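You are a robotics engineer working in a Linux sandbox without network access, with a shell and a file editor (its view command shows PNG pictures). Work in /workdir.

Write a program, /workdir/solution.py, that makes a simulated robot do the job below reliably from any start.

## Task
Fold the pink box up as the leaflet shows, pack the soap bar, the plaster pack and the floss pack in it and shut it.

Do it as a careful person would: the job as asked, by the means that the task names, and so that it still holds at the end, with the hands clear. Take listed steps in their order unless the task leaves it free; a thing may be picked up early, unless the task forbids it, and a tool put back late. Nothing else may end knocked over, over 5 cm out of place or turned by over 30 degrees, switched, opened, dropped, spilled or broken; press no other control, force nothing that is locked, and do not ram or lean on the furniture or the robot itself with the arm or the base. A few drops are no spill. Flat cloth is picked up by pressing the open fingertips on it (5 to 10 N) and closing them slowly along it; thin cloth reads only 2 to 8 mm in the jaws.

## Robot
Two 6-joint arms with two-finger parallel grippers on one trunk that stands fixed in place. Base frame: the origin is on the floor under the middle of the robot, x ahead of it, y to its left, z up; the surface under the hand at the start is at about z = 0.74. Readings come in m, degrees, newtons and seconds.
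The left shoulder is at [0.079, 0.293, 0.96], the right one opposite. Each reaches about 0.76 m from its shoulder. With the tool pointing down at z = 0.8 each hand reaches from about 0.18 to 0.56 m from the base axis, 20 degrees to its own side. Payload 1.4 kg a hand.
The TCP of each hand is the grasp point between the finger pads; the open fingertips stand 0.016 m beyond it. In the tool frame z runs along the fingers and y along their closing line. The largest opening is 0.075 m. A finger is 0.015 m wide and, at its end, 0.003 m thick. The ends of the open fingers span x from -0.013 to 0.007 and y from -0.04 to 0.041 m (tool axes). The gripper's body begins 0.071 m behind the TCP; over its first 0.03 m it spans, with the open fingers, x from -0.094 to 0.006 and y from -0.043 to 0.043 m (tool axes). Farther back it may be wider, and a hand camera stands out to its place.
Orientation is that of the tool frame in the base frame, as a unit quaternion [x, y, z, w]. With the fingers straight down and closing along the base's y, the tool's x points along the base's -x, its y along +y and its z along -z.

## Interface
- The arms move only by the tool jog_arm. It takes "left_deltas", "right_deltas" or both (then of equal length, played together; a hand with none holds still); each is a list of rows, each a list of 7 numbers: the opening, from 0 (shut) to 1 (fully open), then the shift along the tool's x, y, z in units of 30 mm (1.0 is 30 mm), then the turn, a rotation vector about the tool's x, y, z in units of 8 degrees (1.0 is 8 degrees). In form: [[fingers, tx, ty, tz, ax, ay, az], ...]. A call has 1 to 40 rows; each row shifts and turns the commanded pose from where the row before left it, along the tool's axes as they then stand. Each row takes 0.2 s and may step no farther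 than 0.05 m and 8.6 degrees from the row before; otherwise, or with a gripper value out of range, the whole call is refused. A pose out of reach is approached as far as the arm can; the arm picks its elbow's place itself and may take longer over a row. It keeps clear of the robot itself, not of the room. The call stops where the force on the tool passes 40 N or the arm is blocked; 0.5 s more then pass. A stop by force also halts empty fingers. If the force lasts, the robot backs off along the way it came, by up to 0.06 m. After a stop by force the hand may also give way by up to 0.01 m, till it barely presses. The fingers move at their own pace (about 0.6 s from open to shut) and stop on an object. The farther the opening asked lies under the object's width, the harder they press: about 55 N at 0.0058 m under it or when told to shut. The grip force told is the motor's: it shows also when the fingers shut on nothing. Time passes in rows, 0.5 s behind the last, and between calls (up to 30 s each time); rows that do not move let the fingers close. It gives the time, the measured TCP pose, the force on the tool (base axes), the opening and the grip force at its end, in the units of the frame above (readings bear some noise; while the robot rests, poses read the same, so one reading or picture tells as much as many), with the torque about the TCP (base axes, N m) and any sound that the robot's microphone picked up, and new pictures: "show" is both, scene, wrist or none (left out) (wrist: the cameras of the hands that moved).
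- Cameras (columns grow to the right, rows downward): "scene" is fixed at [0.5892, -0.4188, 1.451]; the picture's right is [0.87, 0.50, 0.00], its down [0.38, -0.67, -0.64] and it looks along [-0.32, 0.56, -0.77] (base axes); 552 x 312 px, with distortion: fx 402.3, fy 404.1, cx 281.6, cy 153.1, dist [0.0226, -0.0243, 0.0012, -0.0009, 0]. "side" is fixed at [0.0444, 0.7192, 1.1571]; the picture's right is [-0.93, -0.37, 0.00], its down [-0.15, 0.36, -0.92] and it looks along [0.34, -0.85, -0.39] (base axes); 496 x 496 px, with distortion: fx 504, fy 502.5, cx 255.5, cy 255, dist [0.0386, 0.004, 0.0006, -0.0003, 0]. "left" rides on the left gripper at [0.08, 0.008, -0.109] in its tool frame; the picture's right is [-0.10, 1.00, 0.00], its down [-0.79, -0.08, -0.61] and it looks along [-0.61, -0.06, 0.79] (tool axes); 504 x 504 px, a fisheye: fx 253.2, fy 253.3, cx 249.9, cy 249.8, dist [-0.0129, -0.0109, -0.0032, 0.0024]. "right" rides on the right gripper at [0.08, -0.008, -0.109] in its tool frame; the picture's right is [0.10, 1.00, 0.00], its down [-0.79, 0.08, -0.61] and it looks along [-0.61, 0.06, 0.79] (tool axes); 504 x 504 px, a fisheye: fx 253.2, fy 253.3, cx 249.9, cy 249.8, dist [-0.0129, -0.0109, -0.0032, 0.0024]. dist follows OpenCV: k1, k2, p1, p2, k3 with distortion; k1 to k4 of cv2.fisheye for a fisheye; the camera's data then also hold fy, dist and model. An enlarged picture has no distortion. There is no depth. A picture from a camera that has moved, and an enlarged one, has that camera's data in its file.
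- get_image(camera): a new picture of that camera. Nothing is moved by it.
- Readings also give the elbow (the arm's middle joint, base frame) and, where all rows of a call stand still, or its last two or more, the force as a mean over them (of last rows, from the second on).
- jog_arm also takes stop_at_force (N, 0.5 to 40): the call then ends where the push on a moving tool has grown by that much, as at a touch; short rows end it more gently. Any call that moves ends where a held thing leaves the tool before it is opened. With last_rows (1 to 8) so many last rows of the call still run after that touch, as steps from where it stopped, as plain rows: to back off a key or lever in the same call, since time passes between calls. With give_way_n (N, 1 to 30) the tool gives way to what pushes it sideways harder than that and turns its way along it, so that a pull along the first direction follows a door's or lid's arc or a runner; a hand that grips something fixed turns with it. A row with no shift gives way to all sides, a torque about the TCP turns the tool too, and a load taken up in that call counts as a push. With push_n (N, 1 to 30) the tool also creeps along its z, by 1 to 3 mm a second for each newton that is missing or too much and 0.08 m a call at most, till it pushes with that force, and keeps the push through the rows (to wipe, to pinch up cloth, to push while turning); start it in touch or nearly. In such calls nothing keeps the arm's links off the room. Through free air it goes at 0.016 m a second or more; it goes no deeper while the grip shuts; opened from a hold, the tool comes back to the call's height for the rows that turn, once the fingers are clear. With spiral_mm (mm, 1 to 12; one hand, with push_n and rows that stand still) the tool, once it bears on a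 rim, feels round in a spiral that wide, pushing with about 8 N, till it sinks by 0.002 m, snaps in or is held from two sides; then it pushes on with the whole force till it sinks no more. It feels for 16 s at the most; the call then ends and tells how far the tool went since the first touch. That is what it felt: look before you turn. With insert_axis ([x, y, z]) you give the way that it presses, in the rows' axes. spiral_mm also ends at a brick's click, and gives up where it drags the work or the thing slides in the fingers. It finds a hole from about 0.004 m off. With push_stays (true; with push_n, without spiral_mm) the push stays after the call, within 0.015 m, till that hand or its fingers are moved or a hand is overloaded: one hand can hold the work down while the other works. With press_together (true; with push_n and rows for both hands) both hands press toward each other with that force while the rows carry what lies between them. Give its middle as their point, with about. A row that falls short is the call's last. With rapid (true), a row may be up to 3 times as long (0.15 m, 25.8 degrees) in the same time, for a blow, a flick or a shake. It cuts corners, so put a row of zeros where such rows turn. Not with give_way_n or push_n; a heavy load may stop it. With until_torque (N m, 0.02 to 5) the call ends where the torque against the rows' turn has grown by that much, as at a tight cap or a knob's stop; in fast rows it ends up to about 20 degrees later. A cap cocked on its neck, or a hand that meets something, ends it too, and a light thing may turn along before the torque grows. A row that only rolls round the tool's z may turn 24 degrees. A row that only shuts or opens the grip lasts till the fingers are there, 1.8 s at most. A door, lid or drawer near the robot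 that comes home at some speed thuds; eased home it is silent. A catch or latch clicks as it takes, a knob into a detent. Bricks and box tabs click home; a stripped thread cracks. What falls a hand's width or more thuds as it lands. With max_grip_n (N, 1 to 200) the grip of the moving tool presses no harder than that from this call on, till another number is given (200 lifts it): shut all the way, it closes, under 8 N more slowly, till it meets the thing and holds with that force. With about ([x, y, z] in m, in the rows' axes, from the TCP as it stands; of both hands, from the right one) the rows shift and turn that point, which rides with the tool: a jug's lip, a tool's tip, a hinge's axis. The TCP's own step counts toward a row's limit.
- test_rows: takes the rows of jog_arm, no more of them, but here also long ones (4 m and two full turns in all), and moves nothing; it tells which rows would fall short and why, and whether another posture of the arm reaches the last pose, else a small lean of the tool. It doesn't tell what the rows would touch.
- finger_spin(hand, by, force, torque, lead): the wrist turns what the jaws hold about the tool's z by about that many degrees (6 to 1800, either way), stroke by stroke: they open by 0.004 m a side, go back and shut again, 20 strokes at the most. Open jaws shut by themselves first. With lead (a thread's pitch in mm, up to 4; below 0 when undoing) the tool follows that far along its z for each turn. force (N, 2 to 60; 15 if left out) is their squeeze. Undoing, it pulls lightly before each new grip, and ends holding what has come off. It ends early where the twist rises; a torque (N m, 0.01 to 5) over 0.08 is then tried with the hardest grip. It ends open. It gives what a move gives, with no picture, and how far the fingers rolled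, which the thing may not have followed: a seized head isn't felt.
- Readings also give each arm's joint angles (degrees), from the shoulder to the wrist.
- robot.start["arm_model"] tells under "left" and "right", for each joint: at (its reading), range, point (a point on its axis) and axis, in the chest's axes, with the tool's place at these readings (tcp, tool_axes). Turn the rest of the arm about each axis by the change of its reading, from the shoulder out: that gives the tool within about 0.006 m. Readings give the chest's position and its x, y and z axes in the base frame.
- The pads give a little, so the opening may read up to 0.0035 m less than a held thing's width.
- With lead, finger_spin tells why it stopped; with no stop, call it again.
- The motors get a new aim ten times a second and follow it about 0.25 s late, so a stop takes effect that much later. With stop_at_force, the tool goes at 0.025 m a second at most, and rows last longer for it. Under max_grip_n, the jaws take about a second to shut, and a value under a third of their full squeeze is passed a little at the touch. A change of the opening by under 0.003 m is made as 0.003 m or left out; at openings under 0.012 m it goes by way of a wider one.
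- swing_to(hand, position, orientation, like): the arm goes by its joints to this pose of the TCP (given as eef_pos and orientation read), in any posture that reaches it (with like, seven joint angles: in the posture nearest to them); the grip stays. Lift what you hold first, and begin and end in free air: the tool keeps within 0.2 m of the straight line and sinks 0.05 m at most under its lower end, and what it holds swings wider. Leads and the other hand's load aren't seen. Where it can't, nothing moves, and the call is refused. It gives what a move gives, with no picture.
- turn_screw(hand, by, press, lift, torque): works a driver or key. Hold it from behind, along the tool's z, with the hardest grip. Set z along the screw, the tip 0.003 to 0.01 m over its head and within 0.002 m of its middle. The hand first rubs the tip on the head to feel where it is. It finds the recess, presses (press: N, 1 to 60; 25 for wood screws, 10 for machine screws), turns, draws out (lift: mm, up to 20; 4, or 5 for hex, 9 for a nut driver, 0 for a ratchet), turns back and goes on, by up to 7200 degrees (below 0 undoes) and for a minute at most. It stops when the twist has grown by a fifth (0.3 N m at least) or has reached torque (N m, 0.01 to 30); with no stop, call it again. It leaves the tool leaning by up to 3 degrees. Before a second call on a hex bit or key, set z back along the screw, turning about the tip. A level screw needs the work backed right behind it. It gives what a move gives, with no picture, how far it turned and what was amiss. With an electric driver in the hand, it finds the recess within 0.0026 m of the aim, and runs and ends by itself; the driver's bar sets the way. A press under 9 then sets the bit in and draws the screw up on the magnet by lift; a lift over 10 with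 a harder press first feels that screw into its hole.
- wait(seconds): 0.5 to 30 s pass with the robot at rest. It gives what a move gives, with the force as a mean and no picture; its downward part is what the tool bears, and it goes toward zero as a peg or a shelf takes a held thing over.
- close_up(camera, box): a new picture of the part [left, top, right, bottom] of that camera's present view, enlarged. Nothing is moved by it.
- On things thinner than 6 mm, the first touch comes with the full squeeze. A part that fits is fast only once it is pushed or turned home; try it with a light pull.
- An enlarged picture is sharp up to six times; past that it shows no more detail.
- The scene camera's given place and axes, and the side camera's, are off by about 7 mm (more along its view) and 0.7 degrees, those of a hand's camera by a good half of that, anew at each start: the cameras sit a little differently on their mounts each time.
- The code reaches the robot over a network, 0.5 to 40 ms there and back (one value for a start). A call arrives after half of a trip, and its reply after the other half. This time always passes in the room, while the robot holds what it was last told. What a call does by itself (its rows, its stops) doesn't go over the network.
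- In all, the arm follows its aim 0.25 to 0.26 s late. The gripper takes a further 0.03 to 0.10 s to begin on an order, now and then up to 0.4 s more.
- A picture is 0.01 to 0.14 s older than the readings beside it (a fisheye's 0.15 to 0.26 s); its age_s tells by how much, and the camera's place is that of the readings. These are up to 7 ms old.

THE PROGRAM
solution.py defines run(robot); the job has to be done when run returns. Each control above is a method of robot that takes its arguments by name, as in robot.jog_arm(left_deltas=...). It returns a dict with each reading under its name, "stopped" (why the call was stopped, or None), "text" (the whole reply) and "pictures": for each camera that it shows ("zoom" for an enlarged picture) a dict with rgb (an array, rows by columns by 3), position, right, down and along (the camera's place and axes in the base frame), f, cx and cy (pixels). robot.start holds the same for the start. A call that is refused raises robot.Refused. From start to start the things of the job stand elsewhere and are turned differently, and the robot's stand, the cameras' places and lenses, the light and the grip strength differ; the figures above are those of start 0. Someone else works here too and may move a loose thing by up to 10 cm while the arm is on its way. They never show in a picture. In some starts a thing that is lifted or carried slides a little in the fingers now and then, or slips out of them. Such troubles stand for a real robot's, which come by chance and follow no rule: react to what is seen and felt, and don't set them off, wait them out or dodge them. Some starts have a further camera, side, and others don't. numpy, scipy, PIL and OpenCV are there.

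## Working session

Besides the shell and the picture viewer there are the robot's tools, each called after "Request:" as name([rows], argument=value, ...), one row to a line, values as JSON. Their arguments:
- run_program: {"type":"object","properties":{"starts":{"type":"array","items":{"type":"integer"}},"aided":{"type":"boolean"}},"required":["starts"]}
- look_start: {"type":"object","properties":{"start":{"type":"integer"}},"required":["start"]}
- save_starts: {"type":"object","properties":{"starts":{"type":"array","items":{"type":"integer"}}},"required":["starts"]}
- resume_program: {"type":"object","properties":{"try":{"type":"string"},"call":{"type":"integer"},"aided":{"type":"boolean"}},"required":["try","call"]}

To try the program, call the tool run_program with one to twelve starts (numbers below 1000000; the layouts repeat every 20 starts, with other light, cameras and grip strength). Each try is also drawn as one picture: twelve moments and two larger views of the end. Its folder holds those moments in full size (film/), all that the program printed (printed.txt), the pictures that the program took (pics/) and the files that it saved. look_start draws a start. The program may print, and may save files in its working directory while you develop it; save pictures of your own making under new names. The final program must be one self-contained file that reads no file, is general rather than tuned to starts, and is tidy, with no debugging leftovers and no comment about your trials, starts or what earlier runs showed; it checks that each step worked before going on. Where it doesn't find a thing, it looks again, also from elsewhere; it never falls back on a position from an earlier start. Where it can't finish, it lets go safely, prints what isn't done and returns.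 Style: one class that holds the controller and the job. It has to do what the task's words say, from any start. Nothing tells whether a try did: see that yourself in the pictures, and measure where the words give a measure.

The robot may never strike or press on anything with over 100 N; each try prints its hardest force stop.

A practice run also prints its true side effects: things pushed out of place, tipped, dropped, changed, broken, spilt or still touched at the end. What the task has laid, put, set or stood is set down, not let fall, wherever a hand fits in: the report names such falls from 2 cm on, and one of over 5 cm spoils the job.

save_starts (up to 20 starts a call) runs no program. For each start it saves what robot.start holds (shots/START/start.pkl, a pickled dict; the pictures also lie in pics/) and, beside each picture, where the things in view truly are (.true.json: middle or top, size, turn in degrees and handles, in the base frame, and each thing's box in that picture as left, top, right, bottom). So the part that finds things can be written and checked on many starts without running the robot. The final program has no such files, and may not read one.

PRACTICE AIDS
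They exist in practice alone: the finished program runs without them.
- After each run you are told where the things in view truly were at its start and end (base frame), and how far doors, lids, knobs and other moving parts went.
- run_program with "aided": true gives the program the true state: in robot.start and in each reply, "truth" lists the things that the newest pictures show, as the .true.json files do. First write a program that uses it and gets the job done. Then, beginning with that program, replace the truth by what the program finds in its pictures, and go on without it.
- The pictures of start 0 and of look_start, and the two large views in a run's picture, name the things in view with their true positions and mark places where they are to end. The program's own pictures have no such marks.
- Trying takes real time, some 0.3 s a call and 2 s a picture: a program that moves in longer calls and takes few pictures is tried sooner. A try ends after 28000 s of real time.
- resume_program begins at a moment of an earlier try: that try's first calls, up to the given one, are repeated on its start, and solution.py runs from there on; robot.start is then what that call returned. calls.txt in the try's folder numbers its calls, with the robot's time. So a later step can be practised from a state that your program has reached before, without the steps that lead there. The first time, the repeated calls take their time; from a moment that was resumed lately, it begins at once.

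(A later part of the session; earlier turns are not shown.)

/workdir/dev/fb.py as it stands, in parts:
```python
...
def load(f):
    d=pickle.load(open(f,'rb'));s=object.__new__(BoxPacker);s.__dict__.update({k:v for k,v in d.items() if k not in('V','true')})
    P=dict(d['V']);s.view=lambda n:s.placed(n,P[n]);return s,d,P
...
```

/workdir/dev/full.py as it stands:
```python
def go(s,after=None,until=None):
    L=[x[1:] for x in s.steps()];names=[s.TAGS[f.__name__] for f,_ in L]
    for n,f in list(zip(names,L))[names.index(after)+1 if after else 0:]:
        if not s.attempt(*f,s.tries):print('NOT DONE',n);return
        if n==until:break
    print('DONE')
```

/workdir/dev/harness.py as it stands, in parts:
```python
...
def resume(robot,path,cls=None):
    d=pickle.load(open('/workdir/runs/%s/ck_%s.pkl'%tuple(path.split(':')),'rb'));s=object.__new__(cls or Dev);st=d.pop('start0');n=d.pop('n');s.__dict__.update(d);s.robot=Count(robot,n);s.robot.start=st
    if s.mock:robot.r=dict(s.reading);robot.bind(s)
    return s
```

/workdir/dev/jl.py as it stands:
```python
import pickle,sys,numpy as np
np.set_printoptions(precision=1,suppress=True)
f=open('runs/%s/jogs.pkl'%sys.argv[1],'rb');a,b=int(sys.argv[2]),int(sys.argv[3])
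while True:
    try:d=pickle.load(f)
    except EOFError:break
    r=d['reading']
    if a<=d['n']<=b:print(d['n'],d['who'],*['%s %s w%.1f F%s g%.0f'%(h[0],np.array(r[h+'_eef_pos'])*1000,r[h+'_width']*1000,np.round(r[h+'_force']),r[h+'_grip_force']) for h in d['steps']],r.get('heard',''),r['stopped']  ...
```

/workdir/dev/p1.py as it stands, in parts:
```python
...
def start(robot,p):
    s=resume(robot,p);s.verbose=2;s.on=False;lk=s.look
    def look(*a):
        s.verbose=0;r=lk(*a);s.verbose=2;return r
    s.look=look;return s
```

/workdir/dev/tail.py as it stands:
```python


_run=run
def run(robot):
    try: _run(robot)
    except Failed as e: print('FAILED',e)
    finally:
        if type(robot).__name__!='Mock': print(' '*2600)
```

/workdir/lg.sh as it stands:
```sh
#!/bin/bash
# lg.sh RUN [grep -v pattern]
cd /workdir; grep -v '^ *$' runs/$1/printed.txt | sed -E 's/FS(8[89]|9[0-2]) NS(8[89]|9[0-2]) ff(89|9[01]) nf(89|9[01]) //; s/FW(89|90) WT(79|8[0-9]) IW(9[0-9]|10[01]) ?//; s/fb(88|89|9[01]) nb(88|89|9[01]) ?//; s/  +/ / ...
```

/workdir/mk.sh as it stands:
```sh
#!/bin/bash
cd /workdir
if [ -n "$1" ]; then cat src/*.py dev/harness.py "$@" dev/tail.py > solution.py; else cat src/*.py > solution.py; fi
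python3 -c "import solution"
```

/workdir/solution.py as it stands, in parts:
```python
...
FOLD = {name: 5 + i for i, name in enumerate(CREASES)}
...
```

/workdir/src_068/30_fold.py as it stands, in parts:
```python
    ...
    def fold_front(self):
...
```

```bash
cd /workdir && W=230 ./lg.sh 068_start40 | awk '/CKPT ears/{f=1} f' | head -50; python3 dev/jl.py 068_start40 395 460 | cut -c1-150
```

```text
507.4 #319 CKPT ears: box(360 -33 0.0 t0) FS80 NS81 ff94 nf96 fb95 nb90
 shift to [360. -30. 2.]
 look #323 left grip_wall: m[2] err[8.2 6.7 0. ] 1.2 ff-3 fb-5 hand[-0.1 -0.2 -0.7]
 look #334 left make_room: m[2] err[8.4 5.8 0. ] 0.5 ff-3 fb-2 hand[-0.6 -0.4 -0.2]
526.7 #334 shifted: box(358 -34 1.0 t0) FS80 NS80 ff94 nf96 fb95 nb90
 shift to [360. -30. 2.]
 look #338 left grip_wall: m[2] err[8.2 6.2 0. ] 0.5 ff-3 hand[-0.1 0.1 -0.3]
 look #350 left make_room: m[2] err[7.8 7.1 0. ] 0.8 ff-3 hand[-0.4 -0.2 -0.3]
548.2 #350 shifted: box(356 -34 1.0 t0) FS80 NS80 ff94 nf96 fb95 nb90
 look #354 right pinch_lift: m[4] err[9.5 7.9 0. ] 0.9 ff-3 hand[1. 0.8 0.2]
 look #370 right start_fold: m[6] err[10.5 7.5 0. ] 0.7 ff-3 WT+3 IW-4 hand[0.7 0.4 0.3]
 look #373 right pinch_lift: m[5] err[10.2 7.3 0. ] 0.7 ff-3 WT+2 IW-3 hand[0.3 0. 0.5]
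 look #389 right start_fold: m[6] err[10.8 7.4 0. ] 0.7 ff-3 WT+5 IW-6 hand[0.8 0.4 0.2]
 look #392 right pinch_lift: m[4] err[10.4 7.3 0. ] 0.7 ff-2 WT+5 IW-6 hand[0.2 0. 0.6]
650.2 #404 let_go: R[14.1 -158.9 23.9] w31.0 g6 F[1 0 1] box(356 -37 1.0 t0) FS80 NS80 ff94 nf96 fb95 nb90 WT9 IW48 stopped in row 2 (right hand): the held thing left the tool; the commanded pose is now the measured one
 look #411 right start_fold: m[6] err[10.7 7.5 0. ] 1.0 ff-2 WT+8 IW-9 hand[0.3 0.5 0.2]
 look #416 left grip_wall: m[5] err[9.5 7.5 0. ] 1.3 ff-2 WT+8 IW-9 hand[0. 0.8 -0.5]
718.1 #454 roll_front: R[-58.8 -68.4 9.5] w41.0 g28 F[0 2 0] box(366 -40 1.0 t1) FS86 NS92 ff89 nf94 fb94 nb90 FW87 WT9 IW119 stopped in row 8 (right hand): the held thing left the tool; the commanded pose is now the measured one
795.7 #513 MISHAP Failed ['fold_front', 'lock_front']: box(393 -44 3.0 t16) FS85 NS85 ff86 nf86 fb94 nb70 FW66 IW112 BW7
Mishap: the inner wall's tabs do not click into the base.
 find_box #533 err[7.1 17.2 0. ] 0.5 FS-69 NS-9 ff+6 nf+9 nb+20 FW-48 WT+73 IW-91 BW-7
 shift to [360. -30. 2.]
829.7 #533 MISHAP Failed ['fold_front', 'make_room', 'shift_box', 'shift_box', 'grip_wall', 'travel', 'raised', 'leaning']: box(397 -28 2.0 t6) FS85 NS85 ff86 nf86 fb94 nb70 FW66 WT6 IW112 BW7
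Mishap: the right arm cannot reach [0.639, -0.018, 0.862].
 find_box #549 err[-0.7 17.3 0. ] -1.4 FS-75 NS-6 ff+6 nf+9 nb+20 FW-39 WT+74 IW-94 BW-7
 shift to [360. -30. 2.]
857.0 #549 MISHAP Failed ['fold_front', 'make_room', 'shift_box', 'shift_box', 'grip_wall', 'travel', 'raised', 'leaning']: box(397 -28 2.0 t6) FS85 NS85 ff86 nf86 fb94 nb70 FW66 WT6 IW112 BW7
Mishap: the right arm cannot reach [0.684, -0.025, 0.862].
 find_box #565 err[-0.3 15. 0. ] -0.2 FS-81 NS-9 ff+6 nf+9 nb+20 FW-30 WT+79 IW-89 BW-7
 shift to [360. -30. 2.]
885.1 #565 MISHAP Failed ['fold_front', 'make_room', 'shift_box', 'shift_box', 'grip_wall', 'travel', 'raised', 'leaning']: box(397 -28 2.0 t6) FS85 NS85 ff86 nf86 fb94 nb70 FW66 WT6 IW112 BW7
Mishap: the right arm cannot reach [0.932, -0.014, 0.861].
NOT DONE front
395 pinch_lift r [ 372.4 -193.   762.1] w69.1 F[-0.  1. -1.] g0  
396 pinch_lift r [ 364.7 -198.2  753.5] w68.8 F[ 0.  2. 29.] g0  
397 jaws r [ 364.  -197.3  752.5] w60.5 F[-2.  1. 29.] g14  
398 pinch_lift r [ 368.9 -193.3  764. ] w54.7 F[ 0.  0. 18.] g8  
400 pinch_lift r [ 370.1 -194.7  768.8] w42.5 F[ 2.  0. 16.] g15  
402 pinch_lift r [ 371.2 -190.5  772.8] w41.8 F[ 0. -0. 12.] g14  
404 let_go r [ 373.7 -192.   780.6] w31.0 F[1. 0. 1.] g6  stopped in row 2 (right hand): the held thing left the tool; the commanded pose is now the m
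405 jaws r [ 372.  -192.4  778. ] w55.8 F[-1. -1. -0.] g0  
406 let_go r [ 370.8 -193.3  811.9] w55.8 F[-1.  1.  0.] g0  
407 regain r [ 370.9 -192.7  810. ] w55.8 F[-1. -1.  1.] g0  
409 start_fold r [ 371.  -185.9  805.1] w74.9 F[-0.  0. -0.] g0  
412 regain l [292.4 355.5 980.7] w36.4 F[-0.  0. -0.] g0  
414 grip_wall l [274.   33.5 814.8] w51.8 F[ 0.  0. -0.] g0  
417 grip_wall l [268.1  10.2 781.7] w51.8 F[-1.  1. -0.] g0  
418 grip_wall l [268.4   8.4 780.1] w51.8 F[-0.  1. -1.] g0  
419 jaws l [274.    5.9 781. ] w2.5 F[0. 0. 1.] g34  
420 hold_upright l [270.6  13.2 775.8] w2.5 F[-1. -1. 18.] g33  
421 hook_inner_wall r [ 348.6 -233.7  761.9] w0.0 F[-2.  1.  1.] g42  
422 hook_inner_wall r [ 347.8 -233.5  760.7] w0.0 F[1. 0. 0.] g42  
423 hook_inner_wall r [ 346.7 -215.7  758.6] w0.0 F[ 1. -3. -1.] g43  
424 hook_inner_wall r [ 346.5 -208.9  780.8] w0.0 F[ 0. -1. -2.] g43  
425 hook_inner_wall r [ 345. -202.  794.] w0.0 F[-1. -1. -1.] g42  
426 hook_inner_wall r [ 344.3 -197.3  804.5] w0.0 F[-2. -2. -2.] g43  
427 hook_inner_wall r [ 344.2 -188.1  815.5] w0.0 F[ 0. -2. -0.] g43  
428 hook_inner_wall r [ 344.2 -174.3  828.5] w0.0 F[-0. -2. -0.] g42  
429 hook_inner_wall r [ 344.7 -165.6  829.9] w0.0 F[-4. -5.  2.] g42  
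430 hook_inner_wall r [ 345.7 -149.1  827. ] w0.0 F[-3. -3.  3.] g42  
431 hook_inner_wall r [ 345.7 -144.4  823.9] w0.0 F[-3. -3.  2.] g42  
432 hook_inner_wall r [ 345.6 -141.1  822.3] w0.0 F[-1. -4.  2.] g42  
433 hook_inner_wall r [ 345.8 -137.9  820.2] w0.0 F[ 0. -4.  2.] g43  
434 hook_inner_wall r [ 346.9 -134.3  818.1] w0.0 F[-1. -3.  2.] g43  
436 hook_inner_wall r [ 345.  -202.6  857.3] w0.0 F[-0. -0. -1.] g43  
437 roll_front r [ 311.6 -195.9  794.8] w74.9 F[0. 0. 0.] g0  
438 roll_front r [ 309.8 -176.7  787.3] w74.9 F[1. 1. 0.] g0  
439 roll_front r [ 308.7 -164.   789.8] w74.9 F[-0. -0.  1.] g0  
440 roll_front r [ 308.5 -153.9  790. ] w74.9 F[ 0. -0. -1.] g0  
441 roll_front r [ 308.6 -150.4  794.2] w74.9 F[ 1. -1. -0.] g0  
442 roll_front r [ 308.9 -146.4  801. ] w74.9 F[-1. -2. -2.] g1  
443 roll_front r [ 309.4 -144.4  803.4] w74.9 F[-1. -5. -2.] g0  
444 roll_front r [ 309.  -142.1  806.5] w74.9 F[ 0. -4. -0.] g1  
445 roll_front r [ 309.1 -136.9  811.8] w74.9 F[ 1. -4. -3.] g1  
446 roll_front r [ 309.2 -129.7  816.3] w74.9 F[-2. -4. -1.] g1  
447 roll_front r [ 309.  -124.5  816.9] w74.9 F[ 1. -3. -1.] g0  
448 roll_front r [ 308.7 -118.9  817.4] w74.9 F[ 1. -3. -1.] g1  
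449 roll_front r [ 308.3 -115.6  817.1] w74.9 F[ 1. -3.  0.] g0  
450 roll_front r [ 308.3 -110.9  816.2] w74.9 F[ 1. -4.  1.] g1  
451 roll_front r [ 302.8 -108.7  792.9] w38.9 F[-1. -0.  4.] g0  
452 roll_front r [ 303.2 -108.   787.9] w39.2 F[-2. -1. 10.] g1  
453 roll_front r [ 304.4 -110.9  778.7] w39.2 F[ 0.  0. 12.] g1  
454 roll_front r [ 304.8 -111.1  770.3] w41.0 F[ 0.  2. -0.] g28  stopped in row 8 (right hand): the held thing left the tool; the commanded pose is n
455 roll_front r [ 313.5 -117.   779.9] w39.6 F[-2. -2. -6.] g48  
456 roll_front r [ 314.3 -116.6  782. ] w39.2 F[-2. -1. -4.] g45  
457 roll_front r [ 314.8 -116.4  782.9] w38.2 F[-2. -1. -6.] g52  
458 roll_front r [ 314.9 -116.3  783.2] w38.2 F[-3.  0. -4.] g51  
459 let_go l [285.   -1.8 791.8] w2.2 F[1. 1. 3.] g33  
460 jaws l [279.8   4.1 788.2] w36.4 F[ 0. -0.  0.] g0  
```

```bash
cd /workdir && grep -l 'hook_inner_wall' runs/*/printed.txt | tail -12; for r in 057_start5 ; do W=170 ./lg.sh $r | grep -E 'hook_inner|roll_front|lock_front' | head -50; done
```

```text
runs/023_start5/printed.txt
runs/033_start9/printed.txt
 look #295 right lock_front: err[-8.3 2.9 0. ] 1.3 nb-7 hand[1.5 0.2 -1.1]
```

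```bash
cd /workdir && cat > /tmp/wt.py <<'E'
import pickle,glob,re,sys,numpy as np
sys.path.insert(0,'/workdir')
from solution import *
for run in sorted(glob.glob('runs/06[478]_*')):
    t=open(run+'/printed.txt').read()
    m=re.search(r'CKPT ears',t)
    if not m:continue
    ms=list(re.finditer(r'look #(\d+) \w+ (\w+)',t[m.end():]))
    o=[]
    for a,b in zip(ms,ms[1:]):
        if a[2]=='start_fold':
            d=pickle.load(open('%s/look_%03d.pkl'%(run,int(a[1])),'rb'));o.append('/'.join('%.0f'%np.degrees(d['true'][FOLD[k]]) for k in('front wall','wall top','inner wall')))
            if b[2]=='grip_wall':break
    J=[];f=open('%s/jogs.pkl'%run,'rb')
    while True:
        try:J.append(pickle.load(f))
        except EOFError:break
    R=[d for d in J if d['who']=='roll_front'];h=list(R[0]['steps'])[0] if R else 0
    print(run[5:],*o,'|',*['%.0f:%.0f'%(d['reading'][h+'_eef_pos'][2]*1000-740,d['reading'][h+'_force'][2]) for d in R[14:] if d['reading'][h+'_width']>.0385][:9],'| locks',sum(d['who']=='bear' for d in J))
E
python3 /tmp/wt.py
```

```text
064_start0 0/-0/8 0/-0/16 | 58:7 55:14 47:14 28:10 | locks 0
064_start1 -0/0/8 0/-0/17 | 57:4 47:5 36:10 | locks 0
064_start10 -0/0/10 0/-0/17 | 62:8 52:6 42:8 | locks 0
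064_start11 -0/0/8 -0/0/17 | 54:3 47:8 36:12 | locks 0
064_start13 -0/0/10 0/-0/19 | 57:5 47:7 36:11 | locks 0
064_start2 -0/0/8 0/-0/17 | 53:6 49:10 39:14 | locks 0
064_start3 -0/-0/9 0/-0/16 | 50:5 40:10 | locks 0
064_start7 0/0/9 -0/0/16 | 61:14 49:6 | locks 0
067_start24 -0/0/8 -0/0/15 | 62:9 49:7 37:12 | locks 0
067_start26 -0/0/7 -0/-0/14 1/0/23 | 62:9 51:5 40:8 | locks 0
067_start28 -0/0/7 0/-0/16 | 60:6 53:10 46:13 34:13 | locks 0
067_start29 -0/0/8 0/-0/17 | 51:4 45:10 35:13 | locks 0
067_start32 -0/0/8 0/-1/15 1/0/23 | 56:5 48:8 38:10 | locks 0
067_start34 -0/0/8 0/-1/16 | 62:9 51:8 41:13 | locks 0
067_start35 -0/0/7 -0/-0/13 0/0/19 | 58:4 48:9 37:13 | locks 0
067_start36 -0/0/8 -0/0/16 | 52:4 46:9 36:12 | locks 0
067_start38 -0/0/7 0/-0/15 | 64:10 54:8 46:13 25:6 | locks 0
068_start40 -0/0/8 0/-0/15 0/0/23 | 53:4 48:10 39:12 30:-0 40:-6 42:-4 | locks 0
068_start41 -0/0/9 0/-1/16 | 61:10 49:5 38:9 | locks 0
068_start42 0/-0/8 0/-0/18 | 63:11 52:7 40:10 | locks 0
068_start43 0/-0/9 0/-0/18 | 48:4 43:8 33:10 | locks 0
068_start47 0/-0/8 0/-0/16 | 60:12 48:7 | locks 0
068_start50 -0/-0/8 -0/0/15 | 56:5 50:9 41:13 | locks 0
068_start51 -0/-0/9 0/-0/18 | 52:6 50:0 | locks 0
068_start53 -0/-0/9 0/-0/16 | 64:9 41:10 | locks 0
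068_start59 -0/-0/9 0/-0/16 | 64:12 53:3 39:8 | locks 0
```

```bash
cd /workdir && grep -h 'CKPT ears' runs/068_start{40,50}/printed.txt | cut -c1-60; cat >> dev/full.py <<'E'
def auto(robot,*paths):
    for p in paths:
        d=pickle.load(open('/workdir/runs/%s/ck_%s.pkl'%tuple(p.split(':')),'rb'))
        if abs(d['reading']['time']-robot.start['time'])<3 and np.abs(np.subtract(d['reading']['left_eef_pos'],robot.start['left_eef_pos'])).max()<.003:return resume(robot,p)
    raise SystemExit('no checkpoint %s'%robot.start['time'])
E
cat > dev/a1.py <<'E'
def run(robot):
    s=auto(robot,'068_start40:ears','068_start50:ears');s.verbose=2;s.tries=1
    s.lock_front=lambda *a:None
    s.fold_front()
E
./mk.sh dev/full.py dev/a1.py
```

```text
507.4 #319 CKPT ears: box(360 -33 0.0 t0) FS80 NS81 ff94 nf9
563.3 #347 CKPT ears: box(376 -12 2.0 t0) FS79 NS80 ff94 nf9
```

Request:
resume_program(try="068_start40", call=319, aided=true)

```text
start 40: the program ran to its end; ended at 666 s after 104 calls; force stops 0; side effects: postbox front is still touched; postbox inner is still touched; picture: runs/073_start40/film.png
truly, at the start (base frame, m): pink box middle [0.306, -0.026, 0.741], turned 0.0 degrees; soap bar middle [0.489, 0.173, 0.75], turned 87.0 degrees; pink box inside top [0.306, -0.024, 0.743], turned 0.0 degrees; plaster pack middle [0.505, -0.013, 0.749], turned -90.0 degrees; floss pack middle [0.5, -0.121, 0.749], turned -112.0 degrees; pink box inner wall middle [0.307, -0.187, 0.741], turned to 0.0 degrees (shut 90.0, open 0.0); pink box wall top middle [0.307, -0.16, 0.741], turned to -0.0 degrees (shut 90.0, open 0.0); pink box front wall middle [0.307, -0.132, 0.741], turned to -0.0 degrees (shut 90.0, open 0.0); pink box right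 front ear middle [0.418, -0.132, 0.741], turned to -0.0 degrees (shut 90.0, open 0.0); pink box back wall middle [0.305, 0.081, 0.741], turned to -0.0 degrees (shut 90.0, open 0.0); pink box lid middle [0.305, 0.182, 0.741], turned to 0.0 degrees (shut 90.0, open 0.0); pink box left front ear middle [0.196, -0.134, 0.741], turned to -0.0 degrees (shut 90.0, open 0.0); pink box right back ear middle [0.416, 0.081, 0.741], turned to 0.0 degrees (shut 90.0, open 0.0); pink box right lid wing middle [0.406, 0.185, 0.741], turned to 0.0 degrees (shut 90.0, open 0.0); pink box right side middle [0.417, -0.025, 0.741], turned to 0.0 degrees (shut 90.0, open 0.0); pink box left back ear middle [0.194, 0.079, 0.741], turned to 0.0 degrees (shut 90.0, open 0.0)
truly, at the end (base frame, m): pink box middle [0.373, -0.037, 0.742], turned 2.0 degrees; soap bar middle [0.508, 0.086, 0.75], turned 88.0 degrees; pink box inside top [0.373, -0.036, 0.744], turned 2.0 degrees; plaster pack middle [0.505, -0.013, 0.749], turned -90.0 degrees; floss pack middle [0.5, -0.121, 0.749], turned -112.0 degrees; pink box left front ear middle [0.319, -0.117, 0.767], turned to 90.1 degrees (shut 90.0, open 0.0); pink box left back ear middle [0.312, 0.04, 0.766], turned to 87.4 degrees (shut 90.0, open 0.0); pink box inner wall middle [0.376, -0.11, 0.772], turned to 123.0 degrees (shut 90.0, open 0.0); pink box front wall middle [0.376, -0.119, 0.767], turned to 90.5 degrees (shut 90.0, open 0.0); pink box wall top middle [0.376, -0.116, 0.794], turned to 48.8 degrees (shut 90.0, open 0.0); pink box left side middle [0.287, -0.04, 0.767], turned to 90.6 degrees (shut 90.0, open 0.0); pink box back wall middle [0.369, 0.069, 0.742], turned to 0.2 degrees (shut 90.0, open 0.0); pink box right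 front ear middle [0.435, -0.113, 0.768], turned to 89.9 degrees (shut 90.0, open 0.0); pink box left lid wing middle [0.265, 0.169, 0.742], turned to 0.1 degrees (shut 90.0, open 0.0); pink box right back ear middle [0.431, 0.041, 0.767], turned to 94.6 degrees (shut 90.0, open 0.0); pink box right side middle [0.461, -0.034, 0.767], turned to 87.5 degrees (shut 90.0, open 0.0)
truly, parts that move: pink box inner wall turns from 90 (shut) to 0 (open) degrees: 0 at the start, 0 to 128.6 on the way, 123 at the end; pink box wall top turns from 90 (shut) to 0 (open) degrees: -0 at the start, -0.5 to 48.8 on the way, 48.8 at the end; pink box front wall turns from 90 (shut) to 0 (open) degrees: -0 at the start, -0.1 to 90.6 on the way, 90.5 at the end; pink box right front ear turns from 90 (shut) to 0 (open) degrees: -0 at the start, -2.8 to 165.2 on the way, 89.9 at the end; pink box back wall turns from 90 (shut) to 0 (open) degrees: -0 at the start, -0.4 to 0.5 on the way, 0.2 at the end; pink box lid turns from 90 (shut) to 0 (open) degrees: 0 at the start, 0 to 0.2 on the way, -0 at the end; pink box left front ear turns from 90 (shut) to 0 (open) degrees: -0 at the start, -5.9 to 167.9 on the way, 90.1 at the end; pink box right back ear turns from 90 (shut) to 0 (open) degrees: 0 at the start, -2.8 to 165.8 on the way, 94.6 at the end
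```

Request:
resume_program(try="068_start50", call=347, aided=true)

```text
start 50: the program ran to its end; ended at 703 s after 91 calls; force stops 1, the hardest at 40 N; side effects: postbox front is still touched; postbox inner is still touched; picture: runs/074_start50/film.png
truly, at the start (base frame, m): pink box middle [0.356, -0.039, 0.741], turned 28.0 degrees; soap bar middle [0.549, 0.044, 0.75], turned -102.0 degrees; pink box inside top [0.356, -0.038, 0.743], turned 28.0 degrees; plaster pack middle [0.561, -0.1, 0.749], turned -90.0 degrees; floss pack middle [0.492, -0.272, 0.749], turned 1.0 degrees; pink box back wall middle [0.306, 0.054, 0.741], turned to -0.0 degrees (shut 90.0, open 0.0); pink box right back ear middle [0.405, 0.106, 0.741], turned to 0.0 degrees (shut 90.0, open 0.0); pink box lid middle [0.259, 0.144, 0.741], turned to -0.0 degrees (shut 90.0, open 0.0); pink box right lid wing middle [0.346, 0.194, 0.741], turned to 0.0 degrees (shut 90.0, open 0.0); pink box left back ear middle [0.209, 0.002, 0.741], turned to 0.0 degrees (shut 90.0, open 0.0); pink box right side middle [0.454, 0.013, 0.741], turned to 0.0 degrees (shut 90.0, open 0.0); pink box left front ear middle [0.309, -0.186, 0.741], turned to -0.0 degrees (shut 90.0, open 0.0); pink box left lid wing middle [0.168, 0.099, 0.741], turned to 0.0 degrees (shut 90.0, open 0.0); pink box left side middle [0.258, -0.092, 0.741], turned to 0.0 degrees (shut 90.0, open 0.0); pink box lid flap middle [0.214, 0.229, 0.741], turned to 0.0 degrees (shut 90.0, open 0.0); pink box front wall middle [0.406, -0.133, 0.741], turned to -0.0 degrees (shut 90.0, open 0.0)
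truly, at the end (base frame, m): pink box middle [0.385, -0.01, 0.742], turned 3.0 degrees; soap bar middle [0.549, 0.044, 0.75], turned -102.0 degrees; pink box inside top [0.385, -0.009, 0.743], turned 3.0 degrees; plaster pack middle [0.564, -0.099, 0.749], turned -92.0 degrees; floss pack middle [0.492, -0.272, 0.749], turned 1.0 degrees; pink box left front ear middle [0.33, -0.091, 0.767], turned to 90.0 degrees (shut 90.0, open 0.0); pink box left back ear middle [0.322, 0.064, 0.767], turned to 92.8 degrees (shut 90.0, open 0.0); pink box inner wall middle [0.388, -0.082, 0.772], turned to 123.3 degrees (shut 90.0, open 0.0); pink box wall top middle [0.388, -0.089, 0.793], turned to 45.1 degrees (shut 90.0, open 0.0); pink box front wall middle [0.388, -0.092, 0.766], turned to 90.5 degrees (shut 90.0, open 0.0); pink box left side middle [0.298, -0.014, 0.766], turned to 88.7 degrees (shut 90.0, open 0.0); pink box right front ear middle [0.446, -0.086, 0.767], turned to 89.9 degrees (shut 90.0, open 0.0); pink box back wall middle [0.38, 0.096, 0.742], turned to -0.2 degrees (shut 90.0, open 0.0); pink box right back ear middle [0.441, 0.069, 0.767], turned to 93.9 degrees (shut 90.0, open 0.0); pink box left lid wing middle [0.274, 0.195, 0.742], turned to 0.0 degrees (shut 90.0, open 0.0); pink box right side middle [0.472, -0.007, 0.766], turned to 87.4 degrees (shut 90.0, open 0.0)
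truly, parts that move: pink box back wall turns from 90 (shut) to 0 (open) degrees: -0 at the start, -0.6 to 0.2 on the way, -0.2 at the end; pink box right back ear turns from 90 (shut) to 0 (open) degrees: 0 at the start, -1.7 to 165.2 on the way, 93.9 at the end; pink box lid turns from 90 (shut) to 0 (open) degrees: -0 at the start, -0 to 0.2 on the way, -0 at the end; pink box right lid wing turns from 90 (shut) to 0 (open) degrees: 0 at the start, 0 to 0 on the way, 0 at the end; pink box left back ear turns from 90 (shut) to 0 (open) degrees: 0 at the start, -3.2 to 162.8 on the way, 92.8 at the end; pink box right side turns from 90 (shut) to 0 (open) degrees: 0 at the start, 0 to 135.2 on the way, 87.4 at the end; pink box left front ear turns from 90 (shut) to 0 (open) degrees: -0 at the start, -3.2 to 164.3 on the way, 90 at the end; pink box left lid wing turns from 90 (shut) to 0 (open) degrees: 0 at the start, 0 to 0 on the way, 0 at the end
```

```bash
cd /workdir && for r in 073_start40 074_start50; do echo == $r; grep -E 'hook_inner|roll_front|hold_up|stopped' runs/$r/printed.txt | sed -E 's/ff[0-9]+ nf[0-9]+ fb[0-9]+ nb[0-9]+ //; s/  +/ /g; s/\[ /[/g; s/^ *[0-9.]+ //; s/_inner_wall|_front//' | cut -c1-190; done
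```

```text
== 073_start40
#383 hold_upright: L[-82.9 44.9 20.1] w2.5 g34 F[-1 -1 18] box(365 -36 1.0 t0) FS80 NS92 IW16
#384 hook: R[-18.1 -193.3 4.5] w0.0 g43 F[-1 1 1] box(365 -36 1.0 t0) FS80 NS92 IW16
#385 hook: R[-18. -192.8 4.9] w0.0 g43 F[0 0 0] box(365 -36 1.0 t0) FS80 NS92 IW16
#386 hook: R[-18.9 -176.2 1. ] w0.0 g42 F[0 -4 1] box(365 -36 1.0 t0) FS80 NS92 IW17
#387 hook: R[-18.7 -168.5 24.6] w0.0 g42 F[0 -1 0] box(365 -36 1.0 t0) FS80 NS92 FW8 WT5 IW25
#388 hook: R[-18.1 -161.6 36.9] w0.0 g42 F[0 -3 0] box(365 -36 1.0 t0) FS80 NS92 FW12 WT9 IW31
#389 hook: R[-17.9 -155.2 48.7] w0.0 g42 F[1 -2 -1] box(365 -36 1.0 t0) FS80 NS92 FW20 WT10 IW32
#390 hook: R[-18. -146.9 57.9] w0.0 g42 F[1 -4 0] box(365 -36 1.0 t0) FS80 NS92 FW25 WT12 IW36
#391 hook: R[-17.7 -134.6 69.3] w0.0 g42 F[1 -2 1] box(365 -36 1.0 t0) FS80 NS92 FW35 WT12 IW37
#392 hook: R[-17.7 -125. 68.6] w0.0 g42 F[-1 -5 3] box(365 -36 1.0 t0) FS80 NS92 FW33 WT14 IW53
#393 hook: R[-17.8 -110.6 63.3] w0.0 g42 F[-1 -4 2] box(365 -36 1.0 t0) FS80 NS92 FW32 WT14 IW77
#394 hook: R[-18.3 -108.6 62.3] w0.0 g42 F[-1 -4 2] box(365 -36 1.0 t0) FS80 NS92 FW32 WT14 IW80
#395 hook: R[-17.7 -104. 60.3] w0.0 g42 F[0 -4 3] box(365 -36 1.0 t0) FS80 NS92 FW33 WT14 IW86
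#396 hook: R[-17.5 -102.2 58.7] w0.0 g43 F[0 -3 2] box(365 -36 1.0 t0) FS80 NS92 FW33 WT13 IW90
#397 hook: R[-17.7 -99.8 54.9] w0.0 g42 F[0 -2 2] box(365 -36 1.0 t0) FS80 NS92 FW32 WT13 IW98
#399 hook: R[-19.5 -165.7 96.1] w0.0 g42 F[0 1 -1] box(365 -36 1.0 t0) FS80 NS92 FW15 WT1 IW54
#400 roll: R[-58.6 -149.6 40.9] w74.9 g0 F[0 0 1] box(365 -36 1.0 t0) FS80 NS92 FW15 WT1 IW54
#401 roll: R[-57.8 -130.6 34.1] w74.9 g0 F[0 -1 0] box(365 -36 1.0 t0) FS80 NS92 FW15 WT1 IW54
#402 roll: R[-58.6 -116.4 36.5] w74.9 g0 F[1 -1 -1] box(365 -36 1.0 t0) FS80 NS92 FW15 WT1 IW54
#403 roll: R[-59.8 -105.3 39.1] w74.9 g0 F[0 0 0] box(365 -36 1.0 t0) FS80 NS92 FW15 WT1 IW54
#404 roll: R[-59.3 -102.1 43.6] w74.9 g0 F[1 -1 -1] box(365 -36 1.0 t0) FS80 NS92 FW20 WT1 IW54
#405 roll: R[-58.6 -97.9 50. ] w74.9 g0 F[0 -3 0] box(365 -36 1.0 t0) FS80 NS92 FW28 WT1 IW54
#406 roll: R[-58.4 -95.2 53.1] w74.9 g0 F[-2 0 -1] box(365 -36 1.0 t0) FS80 NS92 FW32 WT1 IW54
#407 roll: R[-58. -93.3 54.6] w74.9 g0 F[0 -4 -1] box(365 -36 1.0 t0) FS80 NS92 FW35 WT1 IW54
#408 roll: R[-57.7 -87. 60.3] w74.9 g0 F[0 -4 -1] box(365 -36 1.0 t0) FS80 NS92 FW47 WT1 IW54
#409 roll: R[-57.7 -81. 65.4] w74.9 g0 F[1 -4 -2] box(365 -36 1.0 t0) FS80 NS92 FW58 WT1 IW54
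#410 roll: R[-57.9 -75.9 66.5] w74.9 g0 F[1 -4 0] box(365 -36 1.0 t0) FS80 NS92 FW66 WT1 IW54
#411 roll: R[-57.8 -69.7 68.8] w74.9 g0 F[1 -4 1] box(365 -36 1.0 t0) FS80 NS92 FW76 WT1 IW54
#412 roll: R[-57.5 -65.2 68.5] w74.9 g0 F[1 -3 0] box(365 -36 1.0 t0) FS80 NS92 FW83 WT1 IW54
#413 roll: R[-57.5 -61.2 66.2] w74.9 g0 F[0 -3 0] box(365 -36 1.0 t0) FS80 NS92 FW89 WT1 IW54
#414 roll: R[-58.7 -62.8 33.8] w38.9 g0 F[-1 0 4] box(365 -36 1.0 t0) FS82 NS92 FW91 WT11 IW109
#415 roll: R[-58. -62.3 26.2] w39.2 g2 F[-1 0 10] box(365 -36 1.0 t0) FS83 NS92 FW91 WT17 IW112
#416 roll: R[-59. -63.1 12.2] w38.5 g24 F[-1 1 -4] box(365 -36 1.0 t0) FS84 NS92 FW90 WT12 IW123
#417 roll: R[-58.1 -65. 12.6] w36.4 g46 F[-3 1 -9] box(366 -36 1.0 t0) FS85 NS92 FW90 WT14 IW125
#418 roll: R[-55.6 -68.5 13.6] w33.8 g45 F[-4 3 -10] box(368 -38 2.0 t0) FS86 NS92 FW90 WT14 IW129
#419 roll: R[-54.5 -74.6 14.8] w21.6 g14 F[-1 0 -7] box(369 -37 2.0 t1) FS87 NS92 FW90 WT35 IW126
#420 roll: R[-50.4 -78.7 16. ] w13.7 g5 F[-1 1 1] box(373 -37 2.0 t0) FS87 NS92 FW90 WT49 IW123 stopped in row 1 (right hand): the held thing left the tool; the commanded pose is now the mea
== 074_start50
#395 hold_upright: L[-83.7 45.1 19.5] w2.3 g35 F[-1 1 19] box(380 -11 2.0 t0) FS79 NS92 IW15
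#396 hook: R[-17.1 -192.6 7.7] w0.0 g43 F[-2 0 0] box(380 -11 2.0 t0) FS79 NS92 IW15
#397 hook: R[-17.8 -192.4 3.8] w0.0 g43 F[0 0 2] box(380 -11 2.0 t0) FS79 NS92 IW15
#398 hook: R[-18.6 -192.7 4.1] w0.0 g43 F[0 0 0] box(380 -11 2.0 t0) FS79 NS92 IW15
#399 hook: R[-19.3 -192.8 4.4] w0.0 g43 F[-1 0 0] box(380 -11 2.0 t0) FS79 NS92 IW15
#400 hook: R[-18.7 -176.9 1.8] w0.0 g43 F[1 -4 1] box(380 -11 2.0 t0) FS79 NS92 IW15
#401 hook: R[-18.5 -169.6 26. ] w0.0 g43 F[-1 -3 0] box(380 -11 2.0 t0) FS79 NS92 FW7 WT6 IW24
#402 hook: R[-18. -163.1 37.4] w0.0 g43 F[2 -4 -2] box(380 -11 2.0 t0) FS79 NS92 FW11 WT10 IW30
#403 hook: R[-17.5 -155.6 49.1] w0.0 g43 F[0 -3 0] box(380 -11 2.0 t0) FS79 NS92 FW17 WT12 IW32
#404 hook: R[-17.4 -145.6 60.7] w0.0 g43 F[-1 -4 2] box(380 -11 2.0 t0) FS79 NS92 FW26 WT13 IW34
#405 hook: R[-17.3 -135.1 68.3] w0.0 g42 F[-2 -3 2] box(380 -11 2.0 t0) FS79 NS92 FW32 WT14 IW40
#406 hook: R[-17.6 -120.7 66.9] w0.0 g43 F[-1 -3 2] box(380 -11 2.0 t0) FS79 NS92 FW30 WT14 IW62
#407 hook: R[-17.9 -110.5 62.6] w0.0 g43 F[-1 -3 2] box(380 -11 2.0 t0) FS79 NS92 FW30 WT14 IW79
#408 hook: R[-18.1 -109.1 61.9] w0.0 g42 F[-1 -3 1] box(380 -11 2.0 t0) FS79 NS92 FW30 WT14 IW82
#409 hook: R[-17.9 -103.8 60.1] w0.0 g43 F[1 -3 0] box(380 -11 2.0 t0) FS79 NS92 FW31 WT14 IW88
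#410 hook: R[-17.7 -101.8 57.8] w0.0 g42 F[1 -2 2] box(380 -11 2.0 t0) FS79 NS92 FW31 WT13 IW93
#411 hook: R[-17.5 -98.9 55.2] w0.0 g42 F[1 -2 2] box(380 -11 2.0 t0) FS79 NS92 FW30 WT13 IW100
#413 hook: R[-17.9 -166.6 97.7] w0.0 g43 F[1 2 -1] box(380 -11 2.0 t0) FS79 NS92 FW14 WT1 IW55
#414 roll: R[-57.5 -148.3 41.4] w74.9 g0 F[-1 1 1] box(380 -11 2.0 t0) FS79 NS92 FW14 WT1 IW55
#415 roll: R[-57. -129.4 35.6] w74.9 g0 F[1 0 0] box(380 -11 2.0 t0) FS79 NS92 FW14 WT1 IW55
#416 roll: R[-58.5 -116. 37. ] w74.9 g0 F[0 0 -1] box(380 -11 2.0 t0) FS79 NS92 FW14 WT1 IW55
#417 roll: R[-58.2 -105.7 38.6] w74.9 g0 F[1 -1 -1] box(380 -11 2.0 t0) FS79 NS92 FW15 WT1 IW55
#418 roll: R[-57.9 -102.7 42.8] w74.9 g0 F[-1 -1 -3] box(380 -11 2.0 t0) FS79 NS92 FW20 WT1 IW55
#419 roll: R[-57.8 -98.1 49.8] w74.9 g1 F[0 -3 -1] box(380 -11 2.0 t0) FS79 NS92 FW28 WT1 IW55
#420 roll: R[-57.7 -95.5 51.8] w74.9 g1 F[0 -3 -1] box(380 -11 2.0 t0) FS79 NS92 FW31 WT1 IW55
#421 roll: R[-57.6 -93.4 54.3] w74.9 g1 F[1 -4 -2] box(380 -11 2.0 t0) FS79 NS92 FW34 IW55
#422 roll: R[-57.7 -88. 59.6] w74.9 g1 F[1 -4 -1] box(380 -11 2.0 t0) FS79 NS92 FW44 IW55
#423 roll: R[-57.3 -80.1 65.5] w74.9 g1 F[0 -3 -1] box(380 -11 2.0 t0) FS79 NS92 FW60 IW55
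#424 roll: R[-57.4 -74.7 67.2] w74.9 g1 F[0 -4 -1] box(380 -11 2.0 t0) FS79 NS92 FW68 IW55
#425 roll: R[-57.5 -69.7 68.8] w74.9 g1 F[0 -4 0] box(380 -11 2.0 t0) FS79 NS92 FW77 IW55
#426 roll: R[-58.8 -65. 68.6] w74.9 g0 F[0 -2 1] box(380 -11 2.0 t0) FS79 NS92 FW84 IW55
#427 roll: R[-59.6 -61.4 68.3] w74.9 g1 F[0 -3 -1] box(380 -11 2.0 t0) FS79 NS92 FW90 IW55
#428 roll: R[-59.3 -61.8 43.9] w41.3 g0 F[0 -2 8] box(380 -11 2.0 t0) FS80 NS92 FW91 WT8 IW94
#429 roll: R[-60.2 -62.8 33.5] w38.2 g0 F[1 0 8] box(380 -11 2.0 t0) FS82 NS92 FW91 WT12 IW109
#430 roll: R[-60. -64.5 22.9] w38.6 g2 F[1 1 11] box(380 -11 2.0 t0) FS84 NS92 FW91 WT19 IW112
#431 roll: R[-60.4 -63.9 22.3] w35.1 g3 F[-1 -2 0] box(380 -11 2.0 t0) FS85 NS92 FW90 WT24 IW116
#432 roll: R[-60.4 -66.8 23.9] w30.8 g6 F[-3 -1 -1] box(380 -11 2.0 t0) FS85 NS92 FW90 WT24 IW119
#433 roll: R[-61.9 -71. 26.7] w25.7 g5 F[0 0 -2] box(380 -12 2.0 t0) FS86 NS92 FW90 WT23 IW125 stopped in row 2 (right hand): the held thing left the tool; the commanded pose is now the meas
#434 roll: R[-56.1 -72.7 25.9] w21.5 g8 F[-3 -2 2] box(384 -10 3.0 t0) FS86 NS91 FW90 WT28 IW126
#435 roll: R[-54.6 -75.9 26.2] w14.0 g7 F[1 1 3] box(385 -10 3.0 t0) FS87 NS91 FW90 WT45 IW124 stopped in row 2 (right hand): the held thing left the tool; the commanded pose is now the meas
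#436 let_go: L[-77. 41.1 22.5] w2.3 g35 F[0 0 0] box(385 -10 3.0 t0) FS87 NS91 FW90 WT45 IW123 stopped in row 1 (right hand): the held thing left the tool; the commanded pose is now the meas
```

```bash
cd /workdir && grep -h -o 'heard.*' runs/06[478]_*/printed.txt | cut -c1-60 | sort | uniq -c; grep -c heard runs/06[478]_*/printed.txt | tr '\n' ' '; python3 - <<'E'
import pickle,glob
for run in sorted(glob.glob('/workdir/runs/06[478]_*')):
    J=[];f=open('%s/jogs.pkl'%run,'rb')
    while True:
        try:J.append(pickle.load(f))
        except EOFError:break
    R=[d for d in J if d['who']=='roll_front']
    if not R:continue
    h=list(R[0]['steps'])[0]
    L=[d for d in J if R[-1]['n']<d['n']<R[-1]['n']+70 and h in d['steps']]
    c=[i for i,d in enumerate(L) if 'click' in d['reading'].get('heard','')]
    print(run[-10:],'squeeze end',['%.0f'%(d['reading'][h+'_width']*1000) for d in R[-5:]],'first jaws w%.0f'%(L[0]['reading'][h+'_width']*1000),c,[L[i]['reading']['heard'] for i in c])
E
```

```text
     22 heard: click, click
      1 heard: thud
runs/064_start0/printed.txt:1 runs/064_start1/printed.txt:1 runs/064_start10/printed.txt:1 runs/064_start11/printed.txt:1 runs/064_start13/printed.txt:2 runs/064_start2/printed.txt:0 runs/064_start3/printed.txt:1 runs/064_start7/printed.txt:1 runs/067_start24/printed.txt:1 runs/067_start25/printed.txt:0 runs/067_start26/printed.txt:0 runs/067_start28/printed.txt:1 runs/067_start29/printed.txt:1 runs/067_start32/printed.txt:1 runs/067_start34/printed.txt:1 runs/067_start35/printed.txt:1 runs/067_start36/printed.txt:0 runs/067_start38/printed.txt:1 runs/068_start40/printed.txt:0 runs/068_start41/printed.txt:1 runs/068_start42/printed.txt:1 runs/068_start43/printed.txt:1 runs/068_start47/printed.txt:1 runs/068_start50/printed.txt:1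 runs/068_start51/printed.txt:1 runs/068_start53/printed.txt:1 runs/068_start57/printed.txt:0 runs/068_start59/printed.txt:1 064_start0 squeeze end ['37', '32', '28', '20', '16'] first jaws w14 [9] ['click, click']
064_start1 squeeze end ['34', '29', '26', '20', '16'] first jaws w16 [16] ['click, click']
64_start10 squeeze end ['38', '30', '26', '21', '14'] first jaws w14 [4] ['click, click']
64_start11 squeeze end ['37', '33', '24', '21', '15'] first jaws w15 [13] ['click, click']
64_start13 squeeze end ['36', '29', '26', '20', '14'] first jaws w13 [15] ['click, click']
064_start2 squeeze end ['37', '34', '27', '20', '16'] first jaws w16 [] []
064_start3 squeeze end ['36', '31', '26', '21', '16'] first jaws w14 [12] ['click, click']
064_start7 squeeze end ['34', '32', '26', '21', '15'] first jaws w15 [9] ['click, click']
67_start24 squeeze end ['37', '32', '26', '19', '17'] first jaws w15 [11] ['click, click']
67_start26 squeeze end ['37', '30', '26', '21', '15'] first jaws w15 [] []
67_start28 squeeze end ['36', '31', '25', '22', '15'] first jaws w15 [13] ['click, click']
67_start29 squeeze end ['36', '32', '26', '21', '12'] first jaws w14 [3] ['click, click']
67_start32 squeeze end ['35', '31', '25', '20', '15'] first jaws w15 [10] ['click, click']
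67_start34 squeeze end ['35', '30', '26', '21', '16'] first jaws w16 [10] ['click, click']
67_start35 squeeze end ['35', '32', '27', '19', '16'] first jaws w16 [17] ['click, click']
67_start36 squeeze end ['36', '32', '25', '21', '16'] first jaws w16 [] []
67_start38 squeeze end ['38', '30', '27', '21', '16'] first jaws w14 [13] ['click, click']
68_start40 squeeze end ['41', '40', '39', '38', '38'] first jaws w38 [] []
68_start41 squeeze end ['36', '30', '26', '21', '14'] first jaws w14 [4] ['click, click']
68_start42 squeeze end ['37', '34', '27', '21', '15'] first jaws w15 [23] ['click, click']
68_start43 squeeze end ['37', '32', '26', '21', '14'] first jaws w14 [3] ['click, click']
68_start47 squeeze end ['35', '31', '25', '21', '15'] first jaws w16 [4] ['click, click']
68_start50 squeeze end ['36', '30', '26', '22', '16'] first jaws w16 [10] ['click, click']
68_start51 squeeze end ['37', '32', '27', '21', '16'] first jaws w16 [4] ['click, click']
68_start53 squeeze end ['36', '30', '26', '19', '16'] first jaws w16 [30] ['click, click']
68_start59 squeeze end ['36', '29', '26', '18', '14'] first jaws w13 [28] ['click, click']
```

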